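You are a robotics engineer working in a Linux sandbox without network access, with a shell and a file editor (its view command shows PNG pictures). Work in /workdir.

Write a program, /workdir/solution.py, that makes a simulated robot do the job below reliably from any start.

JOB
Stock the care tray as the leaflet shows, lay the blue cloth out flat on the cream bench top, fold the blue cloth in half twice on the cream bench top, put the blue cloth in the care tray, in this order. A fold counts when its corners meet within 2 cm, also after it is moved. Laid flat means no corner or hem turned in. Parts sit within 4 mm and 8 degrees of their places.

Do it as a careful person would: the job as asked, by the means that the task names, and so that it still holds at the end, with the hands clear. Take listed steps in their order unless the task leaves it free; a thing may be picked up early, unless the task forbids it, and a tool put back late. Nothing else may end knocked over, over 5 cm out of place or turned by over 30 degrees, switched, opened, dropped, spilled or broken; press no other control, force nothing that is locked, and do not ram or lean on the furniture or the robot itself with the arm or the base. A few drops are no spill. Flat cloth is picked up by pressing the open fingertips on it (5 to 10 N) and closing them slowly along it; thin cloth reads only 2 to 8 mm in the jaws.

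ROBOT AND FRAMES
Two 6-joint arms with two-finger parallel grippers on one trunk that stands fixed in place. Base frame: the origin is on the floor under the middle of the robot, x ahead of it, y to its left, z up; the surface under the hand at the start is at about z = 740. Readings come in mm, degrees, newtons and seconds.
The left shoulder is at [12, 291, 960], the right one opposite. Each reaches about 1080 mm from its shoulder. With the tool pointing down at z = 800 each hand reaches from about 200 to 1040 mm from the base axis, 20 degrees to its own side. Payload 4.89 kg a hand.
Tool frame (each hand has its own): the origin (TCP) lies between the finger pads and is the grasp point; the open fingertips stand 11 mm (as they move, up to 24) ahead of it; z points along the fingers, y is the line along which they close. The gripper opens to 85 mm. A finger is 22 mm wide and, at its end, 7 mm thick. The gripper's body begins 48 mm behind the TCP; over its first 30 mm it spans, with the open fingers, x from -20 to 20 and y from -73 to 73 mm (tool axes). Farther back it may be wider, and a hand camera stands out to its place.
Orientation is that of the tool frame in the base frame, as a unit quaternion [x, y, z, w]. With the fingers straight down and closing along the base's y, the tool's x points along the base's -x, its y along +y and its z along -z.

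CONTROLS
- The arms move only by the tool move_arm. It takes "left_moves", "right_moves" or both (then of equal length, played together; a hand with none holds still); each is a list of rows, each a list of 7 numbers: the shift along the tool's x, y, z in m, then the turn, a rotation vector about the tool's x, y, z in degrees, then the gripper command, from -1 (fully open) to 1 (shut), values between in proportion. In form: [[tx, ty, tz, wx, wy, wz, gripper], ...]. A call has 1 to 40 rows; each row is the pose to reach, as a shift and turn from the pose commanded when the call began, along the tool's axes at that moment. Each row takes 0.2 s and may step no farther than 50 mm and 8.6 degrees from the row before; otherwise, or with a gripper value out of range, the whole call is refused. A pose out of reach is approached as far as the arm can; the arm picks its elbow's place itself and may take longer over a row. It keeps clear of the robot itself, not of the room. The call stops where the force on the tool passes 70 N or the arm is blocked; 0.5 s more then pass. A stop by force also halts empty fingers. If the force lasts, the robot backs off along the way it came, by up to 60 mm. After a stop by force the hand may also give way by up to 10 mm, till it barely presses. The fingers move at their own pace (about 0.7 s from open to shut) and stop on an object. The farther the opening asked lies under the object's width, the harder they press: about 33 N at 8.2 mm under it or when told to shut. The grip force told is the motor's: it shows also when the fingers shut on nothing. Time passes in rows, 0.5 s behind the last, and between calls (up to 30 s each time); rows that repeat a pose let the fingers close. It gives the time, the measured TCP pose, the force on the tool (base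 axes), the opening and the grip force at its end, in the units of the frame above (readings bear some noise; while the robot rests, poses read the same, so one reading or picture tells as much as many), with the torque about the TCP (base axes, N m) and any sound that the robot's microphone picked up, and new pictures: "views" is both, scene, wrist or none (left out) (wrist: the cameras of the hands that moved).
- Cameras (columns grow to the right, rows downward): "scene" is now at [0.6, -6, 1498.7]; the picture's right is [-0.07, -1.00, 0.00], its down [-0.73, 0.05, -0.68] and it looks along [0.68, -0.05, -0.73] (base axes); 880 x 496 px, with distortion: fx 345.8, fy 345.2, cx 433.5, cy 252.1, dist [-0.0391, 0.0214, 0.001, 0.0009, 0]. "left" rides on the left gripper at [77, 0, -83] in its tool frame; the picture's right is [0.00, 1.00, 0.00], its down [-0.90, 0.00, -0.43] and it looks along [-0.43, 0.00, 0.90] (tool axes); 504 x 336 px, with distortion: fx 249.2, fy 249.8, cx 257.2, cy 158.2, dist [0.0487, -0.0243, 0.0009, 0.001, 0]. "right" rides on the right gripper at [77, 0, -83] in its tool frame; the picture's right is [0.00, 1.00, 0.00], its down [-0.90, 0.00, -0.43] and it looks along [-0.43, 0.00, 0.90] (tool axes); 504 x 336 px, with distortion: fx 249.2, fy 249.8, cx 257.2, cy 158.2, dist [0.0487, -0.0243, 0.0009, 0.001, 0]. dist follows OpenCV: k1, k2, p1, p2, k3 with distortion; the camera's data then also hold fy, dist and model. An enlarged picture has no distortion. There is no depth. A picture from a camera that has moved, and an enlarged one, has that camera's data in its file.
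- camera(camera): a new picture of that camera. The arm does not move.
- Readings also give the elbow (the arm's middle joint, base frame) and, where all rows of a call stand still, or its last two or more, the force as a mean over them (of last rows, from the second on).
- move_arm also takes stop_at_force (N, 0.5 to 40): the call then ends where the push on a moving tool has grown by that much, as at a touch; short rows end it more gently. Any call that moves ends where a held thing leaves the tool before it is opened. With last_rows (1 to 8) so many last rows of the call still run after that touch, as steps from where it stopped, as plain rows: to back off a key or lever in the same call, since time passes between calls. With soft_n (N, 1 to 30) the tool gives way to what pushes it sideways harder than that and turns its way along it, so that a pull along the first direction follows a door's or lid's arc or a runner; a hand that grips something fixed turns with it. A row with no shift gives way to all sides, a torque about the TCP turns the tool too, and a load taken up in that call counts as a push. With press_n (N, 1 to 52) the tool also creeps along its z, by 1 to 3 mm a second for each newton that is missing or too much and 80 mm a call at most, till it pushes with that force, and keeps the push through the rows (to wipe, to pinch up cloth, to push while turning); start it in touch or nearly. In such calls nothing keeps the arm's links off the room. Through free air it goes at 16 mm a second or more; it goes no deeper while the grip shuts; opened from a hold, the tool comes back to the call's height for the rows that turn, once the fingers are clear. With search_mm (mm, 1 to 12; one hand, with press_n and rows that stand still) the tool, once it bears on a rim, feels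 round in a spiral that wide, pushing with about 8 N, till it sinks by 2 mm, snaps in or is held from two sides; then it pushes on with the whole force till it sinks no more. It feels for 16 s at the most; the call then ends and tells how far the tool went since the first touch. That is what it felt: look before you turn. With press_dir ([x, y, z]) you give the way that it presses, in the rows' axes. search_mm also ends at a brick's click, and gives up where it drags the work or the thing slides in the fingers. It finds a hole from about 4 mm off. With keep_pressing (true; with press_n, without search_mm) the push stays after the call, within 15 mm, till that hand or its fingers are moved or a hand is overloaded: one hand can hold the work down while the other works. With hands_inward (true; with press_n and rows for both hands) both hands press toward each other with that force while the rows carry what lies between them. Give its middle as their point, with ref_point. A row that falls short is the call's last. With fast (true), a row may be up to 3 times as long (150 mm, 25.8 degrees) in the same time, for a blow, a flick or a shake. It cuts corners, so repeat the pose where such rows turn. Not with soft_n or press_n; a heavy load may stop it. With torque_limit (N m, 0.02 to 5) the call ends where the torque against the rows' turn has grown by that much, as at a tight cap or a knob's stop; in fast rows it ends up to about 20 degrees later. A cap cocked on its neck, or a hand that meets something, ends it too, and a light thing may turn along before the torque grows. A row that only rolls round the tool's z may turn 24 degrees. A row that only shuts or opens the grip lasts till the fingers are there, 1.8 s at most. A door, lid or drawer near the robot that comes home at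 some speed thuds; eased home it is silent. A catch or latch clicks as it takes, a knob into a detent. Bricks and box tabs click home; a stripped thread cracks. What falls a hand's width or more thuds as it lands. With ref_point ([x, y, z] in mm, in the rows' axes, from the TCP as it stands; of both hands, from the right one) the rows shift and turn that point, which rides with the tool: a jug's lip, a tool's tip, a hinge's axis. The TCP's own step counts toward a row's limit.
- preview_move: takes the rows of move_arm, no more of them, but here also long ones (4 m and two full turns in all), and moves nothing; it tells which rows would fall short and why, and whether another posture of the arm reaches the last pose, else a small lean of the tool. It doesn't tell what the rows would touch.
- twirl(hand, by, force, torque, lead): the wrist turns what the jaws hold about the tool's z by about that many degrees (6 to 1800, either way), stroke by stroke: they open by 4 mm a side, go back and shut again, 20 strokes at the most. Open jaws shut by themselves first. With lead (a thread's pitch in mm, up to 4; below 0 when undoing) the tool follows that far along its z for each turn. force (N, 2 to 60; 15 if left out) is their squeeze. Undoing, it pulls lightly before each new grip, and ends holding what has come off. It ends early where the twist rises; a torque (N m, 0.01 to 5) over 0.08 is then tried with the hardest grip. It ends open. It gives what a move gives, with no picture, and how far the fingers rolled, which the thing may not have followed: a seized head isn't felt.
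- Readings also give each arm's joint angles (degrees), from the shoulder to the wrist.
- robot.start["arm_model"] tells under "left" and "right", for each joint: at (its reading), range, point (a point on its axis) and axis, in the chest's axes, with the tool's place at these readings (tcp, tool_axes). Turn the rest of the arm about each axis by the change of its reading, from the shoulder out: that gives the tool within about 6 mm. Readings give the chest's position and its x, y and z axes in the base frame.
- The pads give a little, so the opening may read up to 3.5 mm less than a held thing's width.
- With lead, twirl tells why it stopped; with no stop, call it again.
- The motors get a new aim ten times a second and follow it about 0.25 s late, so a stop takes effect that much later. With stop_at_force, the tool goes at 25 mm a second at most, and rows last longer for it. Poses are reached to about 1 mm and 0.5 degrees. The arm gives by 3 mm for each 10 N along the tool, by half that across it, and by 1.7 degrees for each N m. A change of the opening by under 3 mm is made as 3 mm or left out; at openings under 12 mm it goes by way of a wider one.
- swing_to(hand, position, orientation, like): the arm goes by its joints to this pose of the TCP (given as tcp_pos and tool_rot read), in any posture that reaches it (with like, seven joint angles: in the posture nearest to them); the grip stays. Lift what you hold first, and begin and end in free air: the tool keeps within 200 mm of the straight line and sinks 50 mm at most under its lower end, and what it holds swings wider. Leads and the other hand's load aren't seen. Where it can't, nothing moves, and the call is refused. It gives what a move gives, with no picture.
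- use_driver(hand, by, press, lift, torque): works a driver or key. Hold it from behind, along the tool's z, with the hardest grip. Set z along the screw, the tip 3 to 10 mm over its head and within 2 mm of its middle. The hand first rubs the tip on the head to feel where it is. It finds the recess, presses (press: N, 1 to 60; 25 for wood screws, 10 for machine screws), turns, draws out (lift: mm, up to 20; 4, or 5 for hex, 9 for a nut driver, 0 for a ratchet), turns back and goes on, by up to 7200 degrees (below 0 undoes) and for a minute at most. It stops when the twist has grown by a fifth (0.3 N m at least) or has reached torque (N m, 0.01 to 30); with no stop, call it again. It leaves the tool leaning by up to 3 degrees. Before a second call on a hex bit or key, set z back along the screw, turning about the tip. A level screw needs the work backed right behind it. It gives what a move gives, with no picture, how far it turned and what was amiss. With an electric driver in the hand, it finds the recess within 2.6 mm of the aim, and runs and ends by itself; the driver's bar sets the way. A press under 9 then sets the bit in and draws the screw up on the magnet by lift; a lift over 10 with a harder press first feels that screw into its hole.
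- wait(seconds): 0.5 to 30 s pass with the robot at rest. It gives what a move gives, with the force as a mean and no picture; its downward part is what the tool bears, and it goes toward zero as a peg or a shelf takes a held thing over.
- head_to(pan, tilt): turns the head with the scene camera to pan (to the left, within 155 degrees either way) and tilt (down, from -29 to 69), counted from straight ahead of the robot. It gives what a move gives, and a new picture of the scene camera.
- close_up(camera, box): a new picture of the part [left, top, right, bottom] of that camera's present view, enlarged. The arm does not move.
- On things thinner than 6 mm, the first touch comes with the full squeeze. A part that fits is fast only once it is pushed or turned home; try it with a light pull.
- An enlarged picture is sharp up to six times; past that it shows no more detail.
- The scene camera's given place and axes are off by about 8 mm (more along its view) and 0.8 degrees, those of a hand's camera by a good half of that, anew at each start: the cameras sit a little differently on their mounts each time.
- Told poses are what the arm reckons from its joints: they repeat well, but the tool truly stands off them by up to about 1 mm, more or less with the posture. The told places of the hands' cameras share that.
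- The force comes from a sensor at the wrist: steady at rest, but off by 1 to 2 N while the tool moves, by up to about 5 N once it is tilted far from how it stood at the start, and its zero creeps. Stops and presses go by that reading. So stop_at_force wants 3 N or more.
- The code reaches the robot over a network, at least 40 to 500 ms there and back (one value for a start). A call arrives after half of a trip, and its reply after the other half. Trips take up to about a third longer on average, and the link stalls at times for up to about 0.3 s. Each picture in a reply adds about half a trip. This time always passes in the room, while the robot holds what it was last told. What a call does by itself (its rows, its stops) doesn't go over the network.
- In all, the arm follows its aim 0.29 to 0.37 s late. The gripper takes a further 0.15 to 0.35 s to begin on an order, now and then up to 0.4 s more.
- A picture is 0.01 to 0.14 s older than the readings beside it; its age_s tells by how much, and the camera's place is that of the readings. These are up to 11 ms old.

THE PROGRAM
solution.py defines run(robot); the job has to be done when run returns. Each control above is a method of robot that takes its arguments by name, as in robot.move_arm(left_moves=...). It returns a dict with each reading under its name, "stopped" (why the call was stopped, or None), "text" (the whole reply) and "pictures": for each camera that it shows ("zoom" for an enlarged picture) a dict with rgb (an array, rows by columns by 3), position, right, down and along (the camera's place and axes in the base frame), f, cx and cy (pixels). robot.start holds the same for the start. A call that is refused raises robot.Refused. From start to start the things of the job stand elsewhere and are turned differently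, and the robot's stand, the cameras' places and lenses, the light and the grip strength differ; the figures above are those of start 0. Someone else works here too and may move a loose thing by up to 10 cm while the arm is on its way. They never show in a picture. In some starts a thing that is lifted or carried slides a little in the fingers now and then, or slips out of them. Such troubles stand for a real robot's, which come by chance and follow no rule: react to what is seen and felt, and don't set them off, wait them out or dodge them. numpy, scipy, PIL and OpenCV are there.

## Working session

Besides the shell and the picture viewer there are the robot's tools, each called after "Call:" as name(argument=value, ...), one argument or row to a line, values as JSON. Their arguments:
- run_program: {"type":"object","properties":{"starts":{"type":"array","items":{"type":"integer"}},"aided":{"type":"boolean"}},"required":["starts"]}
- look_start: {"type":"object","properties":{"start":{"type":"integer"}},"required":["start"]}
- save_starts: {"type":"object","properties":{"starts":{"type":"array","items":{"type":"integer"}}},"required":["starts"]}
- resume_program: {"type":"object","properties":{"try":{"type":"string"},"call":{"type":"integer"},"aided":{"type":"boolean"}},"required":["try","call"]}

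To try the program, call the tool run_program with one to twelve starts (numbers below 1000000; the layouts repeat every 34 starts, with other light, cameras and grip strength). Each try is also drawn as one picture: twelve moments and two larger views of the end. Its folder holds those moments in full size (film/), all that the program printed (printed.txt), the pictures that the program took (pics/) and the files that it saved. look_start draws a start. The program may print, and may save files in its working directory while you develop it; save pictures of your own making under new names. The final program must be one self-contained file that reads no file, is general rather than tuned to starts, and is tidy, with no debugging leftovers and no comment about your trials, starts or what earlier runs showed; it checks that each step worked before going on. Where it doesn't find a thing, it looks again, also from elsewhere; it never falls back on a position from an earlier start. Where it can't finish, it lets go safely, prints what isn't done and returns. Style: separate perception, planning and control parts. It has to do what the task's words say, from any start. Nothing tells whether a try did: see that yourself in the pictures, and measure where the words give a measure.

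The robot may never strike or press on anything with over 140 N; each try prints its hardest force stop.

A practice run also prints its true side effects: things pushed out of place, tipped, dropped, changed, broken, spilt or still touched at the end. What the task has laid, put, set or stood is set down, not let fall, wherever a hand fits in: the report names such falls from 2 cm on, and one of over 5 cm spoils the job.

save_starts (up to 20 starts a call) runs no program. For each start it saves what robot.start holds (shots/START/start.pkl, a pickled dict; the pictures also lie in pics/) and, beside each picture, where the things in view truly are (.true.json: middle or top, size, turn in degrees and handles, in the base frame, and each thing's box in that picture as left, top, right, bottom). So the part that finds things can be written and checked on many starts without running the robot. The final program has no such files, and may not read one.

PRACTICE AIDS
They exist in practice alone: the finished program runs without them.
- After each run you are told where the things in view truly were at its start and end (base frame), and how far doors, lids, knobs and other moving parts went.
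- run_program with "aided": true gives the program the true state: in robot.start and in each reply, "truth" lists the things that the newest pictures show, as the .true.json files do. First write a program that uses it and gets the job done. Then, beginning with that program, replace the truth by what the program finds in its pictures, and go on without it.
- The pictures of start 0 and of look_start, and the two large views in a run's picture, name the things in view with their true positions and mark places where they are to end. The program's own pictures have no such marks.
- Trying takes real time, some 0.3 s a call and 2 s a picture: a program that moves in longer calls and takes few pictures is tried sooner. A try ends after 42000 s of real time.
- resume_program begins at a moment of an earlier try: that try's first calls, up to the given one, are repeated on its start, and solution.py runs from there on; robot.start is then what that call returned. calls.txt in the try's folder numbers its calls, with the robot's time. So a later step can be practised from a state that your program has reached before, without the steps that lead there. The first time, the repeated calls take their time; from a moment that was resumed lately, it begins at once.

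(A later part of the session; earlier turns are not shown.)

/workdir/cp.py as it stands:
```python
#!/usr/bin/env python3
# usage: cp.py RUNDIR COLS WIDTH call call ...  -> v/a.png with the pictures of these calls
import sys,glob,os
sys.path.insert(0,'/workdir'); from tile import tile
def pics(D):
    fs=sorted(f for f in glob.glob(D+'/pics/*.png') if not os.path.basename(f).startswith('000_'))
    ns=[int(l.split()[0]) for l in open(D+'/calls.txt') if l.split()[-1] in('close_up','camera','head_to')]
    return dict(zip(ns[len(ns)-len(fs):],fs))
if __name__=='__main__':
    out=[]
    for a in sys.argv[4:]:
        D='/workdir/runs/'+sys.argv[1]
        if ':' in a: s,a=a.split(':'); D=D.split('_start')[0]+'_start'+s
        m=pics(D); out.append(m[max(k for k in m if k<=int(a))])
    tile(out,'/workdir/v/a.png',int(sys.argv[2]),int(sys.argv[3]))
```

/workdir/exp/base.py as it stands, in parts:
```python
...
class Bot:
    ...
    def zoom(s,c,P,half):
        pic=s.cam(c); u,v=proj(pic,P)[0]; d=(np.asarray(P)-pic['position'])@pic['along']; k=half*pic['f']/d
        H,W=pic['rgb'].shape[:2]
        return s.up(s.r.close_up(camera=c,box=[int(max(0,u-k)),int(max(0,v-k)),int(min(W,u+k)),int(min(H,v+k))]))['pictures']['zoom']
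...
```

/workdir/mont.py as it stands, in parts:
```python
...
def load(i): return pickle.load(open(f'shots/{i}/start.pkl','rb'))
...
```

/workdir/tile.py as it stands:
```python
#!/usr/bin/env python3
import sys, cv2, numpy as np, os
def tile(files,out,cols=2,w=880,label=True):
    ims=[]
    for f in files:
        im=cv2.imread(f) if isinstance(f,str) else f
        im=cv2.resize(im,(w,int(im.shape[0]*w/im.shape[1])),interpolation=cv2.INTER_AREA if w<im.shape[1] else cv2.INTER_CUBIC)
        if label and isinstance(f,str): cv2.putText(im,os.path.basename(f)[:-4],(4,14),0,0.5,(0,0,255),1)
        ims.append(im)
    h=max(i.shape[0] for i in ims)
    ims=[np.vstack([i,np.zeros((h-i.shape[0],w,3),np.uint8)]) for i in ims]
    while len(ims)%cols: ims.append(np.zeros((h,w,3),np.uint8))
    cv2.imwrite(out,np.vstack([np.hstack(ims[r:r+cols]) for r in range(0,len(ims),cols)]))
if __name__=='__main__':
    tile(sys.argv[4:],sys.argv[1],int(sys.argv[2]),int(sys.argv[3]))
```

```bash
cd /workdir && cut -c1-170 runs/026_start5/log.txt runs/027_start2/log.txt | grep -v "TRUE\|try"; python3 - <<'E'
import glob,sys
from tile import tile
from cp import pics
out=[]
for D in('runs/026_start5','runs/027_start2'):
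    P=pics(D); calls=[int(l.split()[1][1:]) for l in open(D+'/log.txt') if ' try ' in l]
    b=sorted(glob.glob(D+'/pics/*zoom.png'))
    import json
    out+=[f for f in b if json.load(open(f[:-4]+'.json'))['position'][2]<1000][-6:]
tile(out,'v/a.png',6,260)
E
```

```text
  344 #7 edges 245.2 245.8 253.3
  356 #11 pinched ((2.70 9.20)) ((left 2.40 9.20 0.00))
  364 #19 edges 223.7 240.6 259.0
  372 #23 pinched ((1.60 32.9)) ((left 1.60 32.9 0.00))
  381 #31 edges 237.6 242.2 274.3
  393 #35 pinched ((3.50 4.10)) ((left 1.60 32.8 0.00))
  401 #43 edges 224.7 245.0 281.2
  410 #47 pinched ((2.40 32.6)) ((left 2.40 33.0 0.00))
  419 #55 edges 229.8 242.8 297.8
  431 #59 pinched ((2.70 9.00)) ((left 2.70 9.10 0.00))
  438 #67 edges 225.8 256.0 312.2
  446 #71 pinched ((1.60 33.3)) ((left 1.60 32.7 0.00))
  202 #7 edges 234.4 266.8 362.0
  218 #12 pinched ((2.80 2.90)) ((right 2.00 32.0 0.00))
  233 #24 edges 271.7 254.0 377.0
  245 #29 pinched ((6.40 26.1)) ((right 2.00 13.5 0.00))
  259 #38 edges 262.4 264.2 383.5
  274 #43 pinched ((9.60 31.8)) ((right 9.60 32.2 0.00))
  286 #52 edges 278.5 257.4 387.0
  299 #56 pinched ((2.40 5.70)) ((left 2.40 5.70 0.00))
  307 #64 edges 268.2 273.3 380.1
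  319 #68 pinched ((5.20 3.50)) ((left 4.80 3.20 0.00))
  329 #79 edges 271.3 250.2 369.0
  342 #84 pinched ((2.00 32.1)) ((right 2.00 31.8 0.00))
```

View /workdir/v/a.png

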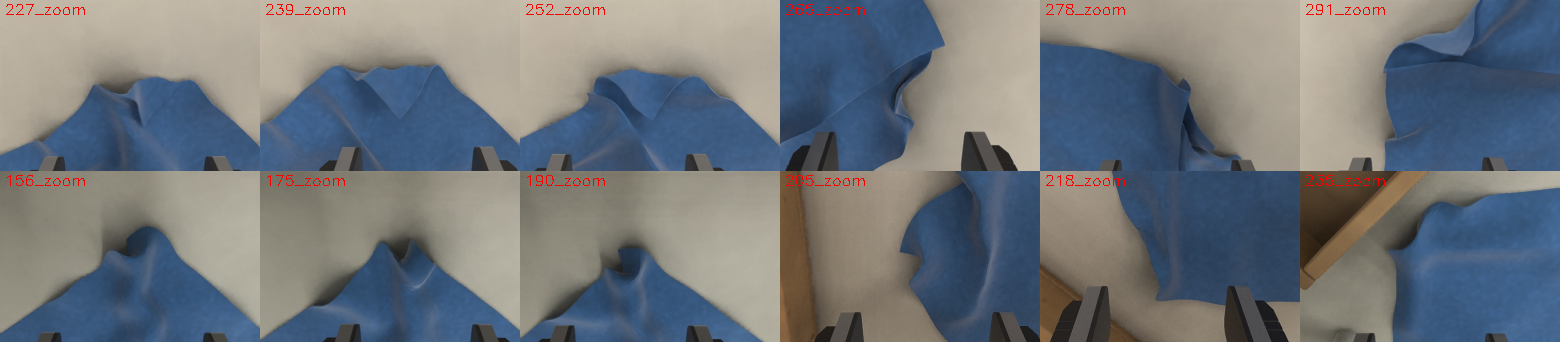

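```bash
cd /workdir && ls && wc -l src/* && cat mk.sh res.sh && cat src/a_geometry.py src/b_things.py src/c_view.py
```

```text
cl.py
cp.py
exp
last.sh
lg.sh
mk.sh
mont.py
pics
res.sh
runs
shots
solution.py
src
start0
tile.py
v
    92 src/a_geometry.py
   133 src/b_things.py
   125 src/c_view.py
   184 src/d_room.py
   180 src/e_items.py
   115 src/f_cloth.py
   204 src/g_arms.py
   109 src/h_grasps.py
   247 src/i_cloth_plans.py
   124 src/m_control.py
   415 src/p_stock.py
   212 src/q_cloth.py
    62 src/z_debug.py
  2202 total
#!/bin/bash
cd /workdir; cat src/[a-x]_*.py src/z_debug.py exp/$1.py > solution.py; python3 -c "exec(open('solution.py').read().replace('open(\"log.txt\"','open(\"/dev/null\"'))" && date
#!/bin/bash
# usage: res.sh NAME RUNDIR... : build solution.py for resuming; calibrations of all given runs are embedded
cd /workdir; N=$1; shift
python3 - "$@" > exp/_pre.py <<'P'
import sys,pickle,base64
out=[]
for r in sys.argv[1:]:
    s=int(r.split('_start')[1]); cal=pickle.load(open('runs/%s/cal.pkl'%r,'rb'))
    if len(cal)>3: st=cal[3]
    else:
        st=pickle.load(open('shots/%d/start.pkl'%s,'rb')); st={'arm_model':st['arm_model'],'chest position':st['chest position'],'pictures':{'scene':{'position':st['pictures']['scene']['position']}}}
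    out.append((cal[:3],st,cal[4] if len(cal)>4 else False))
print('import base64\nPRE=pickle.loads(base64.b64decode(%r))'%base64.b64encode(pickle.dumps(out)))
print('''
class Proxy:
    def __init__(self, robot, start): self._r, self.start = robot, start
    def __getattr__(self, k): return getattr(self._r, k)
def resumed(robot):
    T = robot.head_to(pan=-5, tilt=48)["truth"]
    c = [t for t in T if t["name"] == "care tray" and "centre" in t][0]
    (mounts, refs, pl), st, stocked = min(PRE, key=lambda e: apart(e[0][2][1][0], c["centre"]) * 0.1 + abs(wrap(e[0][2][1][1] - c["yaw"])))
    world = World(); control = Control(Proxy(robot, {**robot.start, **st}), world); survey = Survey(control); _N[0] = 1
    control.mounts, survey.references = mounts, refs
    world.bench, world.tray, world.leaflet = Bench(*pl[0]), Tray(at(c["centre"], BENCH_Z), c["yaw"]), Leaflet(*pl[2])
    control.rest(); T = control.call("camera", camera="scene")["truth"]
    for k in LEAFLET_ORDER:
        t = truth(k.name)
        if stocked: world.stocked.append(k)
        elif t: world.items[k] = Item(k, at(t["centre"], BENCH_Z), UP)
    return control, survey
''')
P
cat exp/_pre.py exp/$N.py > exp/_all.py; ./mk.sh _all
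"""Stock the care tray, spread the cloth, fold it twice and lay it in the tray.

Parts: geometry, knowledge of the things, perception, planning, control, steps of the job.
Lengths are in mm and angles in degrees, in the robot's base frame.
"""
import itertools
import math
from collections import namedtuple

import cv2
import numpy as np
from scipy import ndimage
from scipy.spatial.transform import Rotation


# ======================================================================================
# Geometry
# ======================================================================================

UP = np.array([0.0, 0.0, 1.0])
HANDS = ("left", "right")
OTHER = {"left": "right", "right": "left"}
Pose = namedtuple("Pose", "p R")


class Trouble(Exception):
    """A step could not be done."""


def norm(v):
    return float(np.linalg.norm(v))


def unit(v):
    return np.asarray(v, float) / max(norm(v), 1e-9)


def at(p, z=0.0):
    """The point over p at height z."""
    return np.array([p[0], p[1], z], float)


def apart(p, q):
    """Distance as seen from above."""
    return math.hypot(p[0] - q[0], p[1] - q[1])


def heading(angle):
    return np.array([math.cos(math.radians(angle)), math.sin(math.radians(angle)), 0.0])


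def bearing(v):
    return math.degrees(math.atan2(v[1], v[0]))


def wrap(angle):
    return (angle + 180.0) % 360.0 - 180.0


def cross(a, b):
    return np.array([a[1] * b[2] - a[2] * b[1], a[2] * b[0] - a[0] * b[2], a[0] * b[1] - a[1] * b[0]])


def rotation(vector):
    """Matrix of a rotation vector given in degrees."""
    return Rotation.from_rotvec(vector, degrees=True).as_matrix()


def rotation_vector(R):
    return Rotation.from_matrix(R).as_rotvec(degrees=True)


def tool_axes(yaw, pitch=0.0):
    """Fingers down, the hand facing yaw with its camera behind; pitch swings the fingers toward yaw."""
    face, c, s = heading(yaw), math.cos(math.radians(pitch)), math.sin(math.radians(pitch))
    return np.column_stack([-c * face - s * UP, heading(yaw + 90), s * face - c * UP])


def leaned(R, toward, angle):
    """R with the fingers swung by angle toward a bearing."""
    return rotation(heading(toward - 90) * angle) @ R


def yaw_of(R):
    return bearing(R[:, 1]) - 90.0


def ring(centre, radius, count):
    """Points of a level circle and their outward directions."""
    angles = np.arange(count) * 2 * math.pi / count
    outward = np.column_stack([np.cos(angles), np.sin(angles), np.zeros(count)])
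    return centre + radius * outward, outward


# ======================================================================================
# The things of the job
# ======================================================================================

# bands: (from height, to height, radius at the lower end, at the upper end, colour);
# hole: its place in the tray; hold: height of the grasp; label: heights of the label's white field.
Kind = namedtuple("Kind", "name radius height bands hole hold label")

LEAFLET_ORDER = (
    Kind("worktop oil bottle", 20.0, 106.0,
         ((0, 77, 20, 20, "brown"), (77, 91, 20, 10, "brown"), (91, 106, 10.5, 10.5, "black")),
         (105.0, 78.0), 65.0, (30, 50)),
    Kind("wood soap bottle", 16.0, 98.0,
         ((0, 72, 16, 16, "green"), (72, 83, 16, 10, "green"), (83, 98, 10.5, 10.5, "white")),
         (105.0, 26.0), 58.0, (30, 51)),
    Kind("beeswax jar", 24.0, 52.0,
         ((0, 39, 23.5, 23.5, "gold"), (39, 52, 24, 24, "gold")), (105.0, -31.0), 51.0, (7, 23)),
    Kind("touch-up stick", 10.5, 70.0,
         ((0, 50, 10.5, 10.5, "red"), (50, 70, 10.5, 10.5, "red")), (79.0, -87.0), 60.0, None),
    Kind("touch-up pen", 7.0, 72.0,
         ((0, 52, 7, 7, "white"), (52, 72, 7, 7, "black")), (131.0, -87.0), 62.0, None),
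)

LABEL_SPAN = 153
BENCH_Z = 740.0
BENCH_WIDTH, BENCH_DEPTH = 1300.0, 800.0


class Placed:
    """Something that stands on the bench: u runs along its yaw, v to the left of that."""

    def __init__(self, centre, yaw):
        self.centre, self.yaw = np.array(centre, float), float(yaw)
        self.axes = np.array([heading(yaw), heading(yaw + 90), UP])

    def point(self, u, v, height=0.0):
        return self.centre + np.array([u, v, height], float) @ self.axes

    def local(self, points):
        return (np.asarray(points, float) - self.centre) @ self.axes.T

    def box_distance(self, points, low, high):
        """Distance from a box given in own axes; negative inside."""
        local = self.local(points)
        out = np.maximum(np.array(low) - local, local - np.array(high))
        return np.linalg.norm(np.maximum(out, 0), axis=-1) + np.minimum(out.max(-1), 0)


class Bench(Placed):
    """Placed by the middle of its front edge."""

    def inset(self, points):
        """How far the points lie inside the top's edges."""
        local = self.local(points)
        return np.minimum(np.minimum(local[..., 0], BENCH_DEPTH - local[..., 0]),
                          BENCH_WIDTH / 2 - abs(local[..., 1]))


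class Leaflet(Placed):
    """Placed by the middle of its foot; it leans back toward its yaw."""
    WIDTH, LENGTH, LEAN = 420.0, 297.0, 27.0
    # Its pictures: across, up the sheet, half width, half height, and how brown they are.
    PICTURES = ((153, 190, 36, 16, 1.0), (51, 190, 36, 16, 0.5), (-51, 190, 36, 16, 0.5), (-153, 195, 48, 35, 0.55),
                (153, 70, 48, 33, 0.5), (51, 72, 46, 30, 0.5), (-51, 70, 36, 16, 1.0), (-153, 64, 45, 33, 1.1))

    @classmethod
    def pattern(cls):
        """Points of the sheet and round it in own axes, and how brown each is."""
        across, up = np.mgrid[-250:251:12.5, -20:290:12.5].reshape(2, -1)
        brown = sum(shade * ((abs(across - v) <= width) & (abs(up - h) <= height))
                    for v, h, width, height, shade in cls.PICTURES)
        lean = math.radians(cls.LEAN)
        return np.column_stack([up * math.sin(lean), across, up * math.cos(lean)]), brown

    def distance(self, points):
        lean, local = math.radians(self.LEAN), self.local(points)
        before = local[..., 2] * math.sin(lean) - local[..., 0] * math.cos(lean)
        return np.maximum(before, self.box_distance(points, (0, -self.WIDTH / 2, -50), (200, self.WIDTH / 2, 275)))


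class Tray(Placed):
    """u runs from the open compartment to the block with the holes."""
    HALF = (155.0, 112.0)
    WALL, RIM, BLOCK_TOP, FLOOR = 8.0, 40.0, 30.0, 6.0
    BLOCK_FROM, PLAY = 55.0, 1.0

    def hole(self, kind, height=BLOCK_TOP):
        return self.point(*kind.hole, height)

    def compartment(self):
        return self.point((self.BLOCK_FROM - self.HALF[0] + self.WALL) / 2, 0, self.FLOOR)

    def footprint_distance(self, points):
        return self.box_distance(points, (-self.HALF[0], -self.HALF[1], -1e3), (*self.HALF, 1e3))

    def support(self, points):
        """Height over the bench of what lies under the points."""
        block = self.local(points)[..., 0] > self.BLOCK_FROM
        return np.where(self.footprint_distance(points) < 0, np.where(block, self.BLOCK_TOP, self.FLOOR), 0.0)

    def distance(self, points):
        (u, v), wall = self.HALF, self.WALL
        boxes = (((self.BLOCK_FROM, -v, -50), (u, v, self.BLOCK_TOP)), ((-u, -v, -50), (wall - u, v, self.RIM)),
                 ((-u, -v, -50), (self.BLOCK_FROM, wall - v, self.RIM)),
                 ((-u, v - wall, -50), (self.BLOCK_FROM, v, self.RIM)))
        return np.min([self.box_distance(points, *box) for box in boxes], 0)

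    @classmethod
    def outline(cls, empty):
        """Points on the top edges in own axes, their outward directions, and which are rims of holes."""
        points, outward, rims = [], [], []
        for kind in empty:
            rim = ring(np.array([*kind.hole, cls.BLOCK_TOP]), kind.radius + cls.PLAY, 32)
            points += list(rim[0])
            outward += list(rim[1])
            rims += [True] * 32
        (u, v), edges = cls.HALF, []
        for side in (-1, 1):
            for inset in (0, cls.WALL):
                edges.append(((25 - u, side * (v - inset), cls.RIM), (40, side * (v - inset), cls.RIM), (0, side, 0)))
            edges.append(((65, side * v, cls.BLOCK_TOP), (u - 10, side * v, cls.BLOCK_TOP), (0, side, 0)))
        edges += [((inset - u, 25 - v, cls.RIM), (inset - u, v - 25, cls.RIM), (-1, 0, 0)) for inset in (0, cls.WALL)]
        edges.append(((u, 10 - v, cls.BLOCK_TOP), (u, v - 10, cls.BLOCK_TOP), (1, 0, 0)))
        for first, last, direction in edges:
            points += list(np.linspace(first, last, 16))
            outward += [direction] * 16
            rims += [False] * 16
        return np.array(points), np.array(outward, float), np.array(rims)


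CLOTH_SIDE = 290.0


# ======================================================================================
# Perception
# ======================================================================================

class View:
    """A picture with its camera. mount corrects the told camera: turn, then shift, in its own axes."""

    def __init__(self, picture, camera, mount):
        self.camera = camera
        self.rgb = np.asarray(picture["rgb"], np.float32)
        self.told = Pose(np.array(picture["position"], float),
                         np.column_stack([picture["right"], picture["down"], picture["along"]]))
        self.focal = np.array([picture["f"], picture.get("fy", picture["f"])], float)
        self.middle = np.array([picture["cx"], picture["cy"]], float)
        self.dist = np.array(picture["dist"], float) if picture.get("dist") is not None else np.zeros(5)
        self.size = np.array(self.rgb.shape[1::-1])
        self.unhidden = np.ones(self.rgb.shape[:2], np.float32)
        self.remount(mount)

    def hide(self, spheres):
        """Marks the parts of the picture that show the robot, given as spheres."""
        for *centre, radius in spheres:
            depth = (centre - self.eye) @ self.axes[:, 2]
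            if depth > max(3 * radius, 0.5 * norm(centre - self.eye)):
                size = (radius + 3) * self.focal[0] / depth
                cv2.circle(self.unhidden, tuple(int(value) for value in self.project(centre)), int(size), 0, -1)
        return self

    def remount(self, mount):
        self.eye = self.told.p + self.told.R @ mount[3:]
        self.axes = self.told.R @ rotation(mount[:3])

    def project(self, points):
        local = (np.asarray(points, float) - self.eye) @ self.axes
        depth = np.maximum(local[..., 2], 1.0)
        x, y = local[..., 0] / depth, local[..., 1] / depth
        if self.dist.any():
            k1, k2, p1, p2, k3 = self.dist
            r = np.minimum(x * x + y * y, 3.0)
            gain = 1 + r * (k1 + r * (k2 + r * k3))
            x, y = (x * gain + 2 * p1 * x * y + p2 * (r + 2 * x * x),
                    y * gain + p1 * (r + 2 * y * y) + 2 * p2 * x * y)
        return np.stack([x, y], -1) * self.focal + self.middle

    def rays(self, pixels):
        flat = (np.asarray(pixels, float).reshape(-1, 2) - self.middle) / self.focal
        if self.dist.any():
            flat = cv2.undistortPoints(flat[:, None], np.eye(3), self.dist)[:, 0]
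        return np.column_stack([flat, np.ones(len(flat))]) @ self.axes.T

    def onto(self, pixels, z):
        """Where the rays through the pixels meet the level plane at z."""
        rays = self.rays(pixels)
        return self.eye + rays * ((z - self.eye[2]) / rays[:, 2])[:, None]

    def _read(self, layer, points, outside):
        pixels = self.project(points).astype(np.float32)
        sheet = pixels.reshape(-1, pixels.shape[-2], 2) if pixels.ndim > 1 else pixels.reshape(1, 1, 2)
        seen = cv2.remap(layer, sheet, None, cv2.INTER_LINEAR, borderValue=(outside,) * 3)
        return seen.reshape(pixels.shape[:-1] + layer.shape[2:])

    def colours(self, points):
        """Colours seen at an array of points, NaN outside the picture."""
        return self._read(self.rgb, points, np.nan)

    def shows(self, points):
        return self._read(self.unhidden, points, 0.0) > 0.5


class Plan:
    """A level grid for redrawing pictures as seen from above: rows run along x, columns along y."""

    def __init__(self, low, high, z, step):
        self.low, self.z, self.step = np.array(low[:2], float), z, step
        x, y = np.arange(low[0], high[0], step), np.arange(low[1], high[1], step)
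        self.points = np.stack(np.broadcast_arrays(x[:, None], y[None, :], float(z)), -1)

    @classmethod
    def around(cls, centre, half, z, step):
        return cls(np.array(centre[:2]) - half, np.array(centre[:2]) + half, z, step)

    def place(self, cells):
        cells = np.asarray(cells, float)
        return np.concatenate([self.low + cells * self.step, np.full(cells.shape[:-1] + (1,), self.z)], -1)

    def cell(self, points):
        return (np.asarray(points, float)[..., :2] - self.low) / self.step

    def read(self, layer, points, outside=0.0):
        cells = np.moveaxis(self.cell(points), -1, 0)
        return ndimage.map_coordinates(np.asarray(layer, np.float32), cells, order=1, cval=outside)


def tones(rgb):
    return np.log(rgb + 8.0)


def find_edges(view, points, outward, reach, brighter_outside=False):
    """The clearest change of colour within reach of each point, along its outward direction.

    Returns the pixels and the heights of the steps found there; 0 where nothing is seen."""
    pace = min(0.25, reach / 12)
    shifts = np.arange(-reach - 1.0, reach + 1.0 + pace / 2, pace)
    profile = tones(view.colours(points[:, None] + shifts[:, None] * outward[:, None]))
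    slope = ndimage.gaussian_filter1d(profile, 0.45 / pace, axis=1, order=1, mode="nearest") / pace
    steps = slope.mean(2) if brighter_outside else np.sqrt((slope ** 2).mean(2))
    steps = np.nan_to_num(steps)
    rows = np.arange(len(points))
    best = np.argmax(steps * np.exp(-0.5 * (shifts / reach) ** 2), 1).clip(1, len(shifts) - 2)
    before, peak, after = steps[rows, best - 1], steps[rows, best], steps[rows, best + 1]
    between = np.clip(0.5 * (after - before) / np.maximum(2 * peak - before - after, 1e-6), -1, 1)
    found = points + (shifts[best] + between * pace)[:, None] * outward
    return view.project(found), np.where(np.isnan(profile).any((1, 2)), 0.0, peak)


def robust_step(design, offsets, weights, trust, moved, tolerances):
    """The change of parameters that explains most of the offsets; trust holds moved plus the change near zero."""
    change = np.zeros(len(trust))
    for tolerance in tolerances:
        scale = np.sqrt(weights) / (1 + ((offsets - design @ change) / tolerance) ** 2)
        change = np.linalg.lstsq(np.vstack([design * scale[:, None], np.diag(trust)]),
                                 np.r_[offsets * scale, -moved * trust], rcond=None)[0]
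    return change
```

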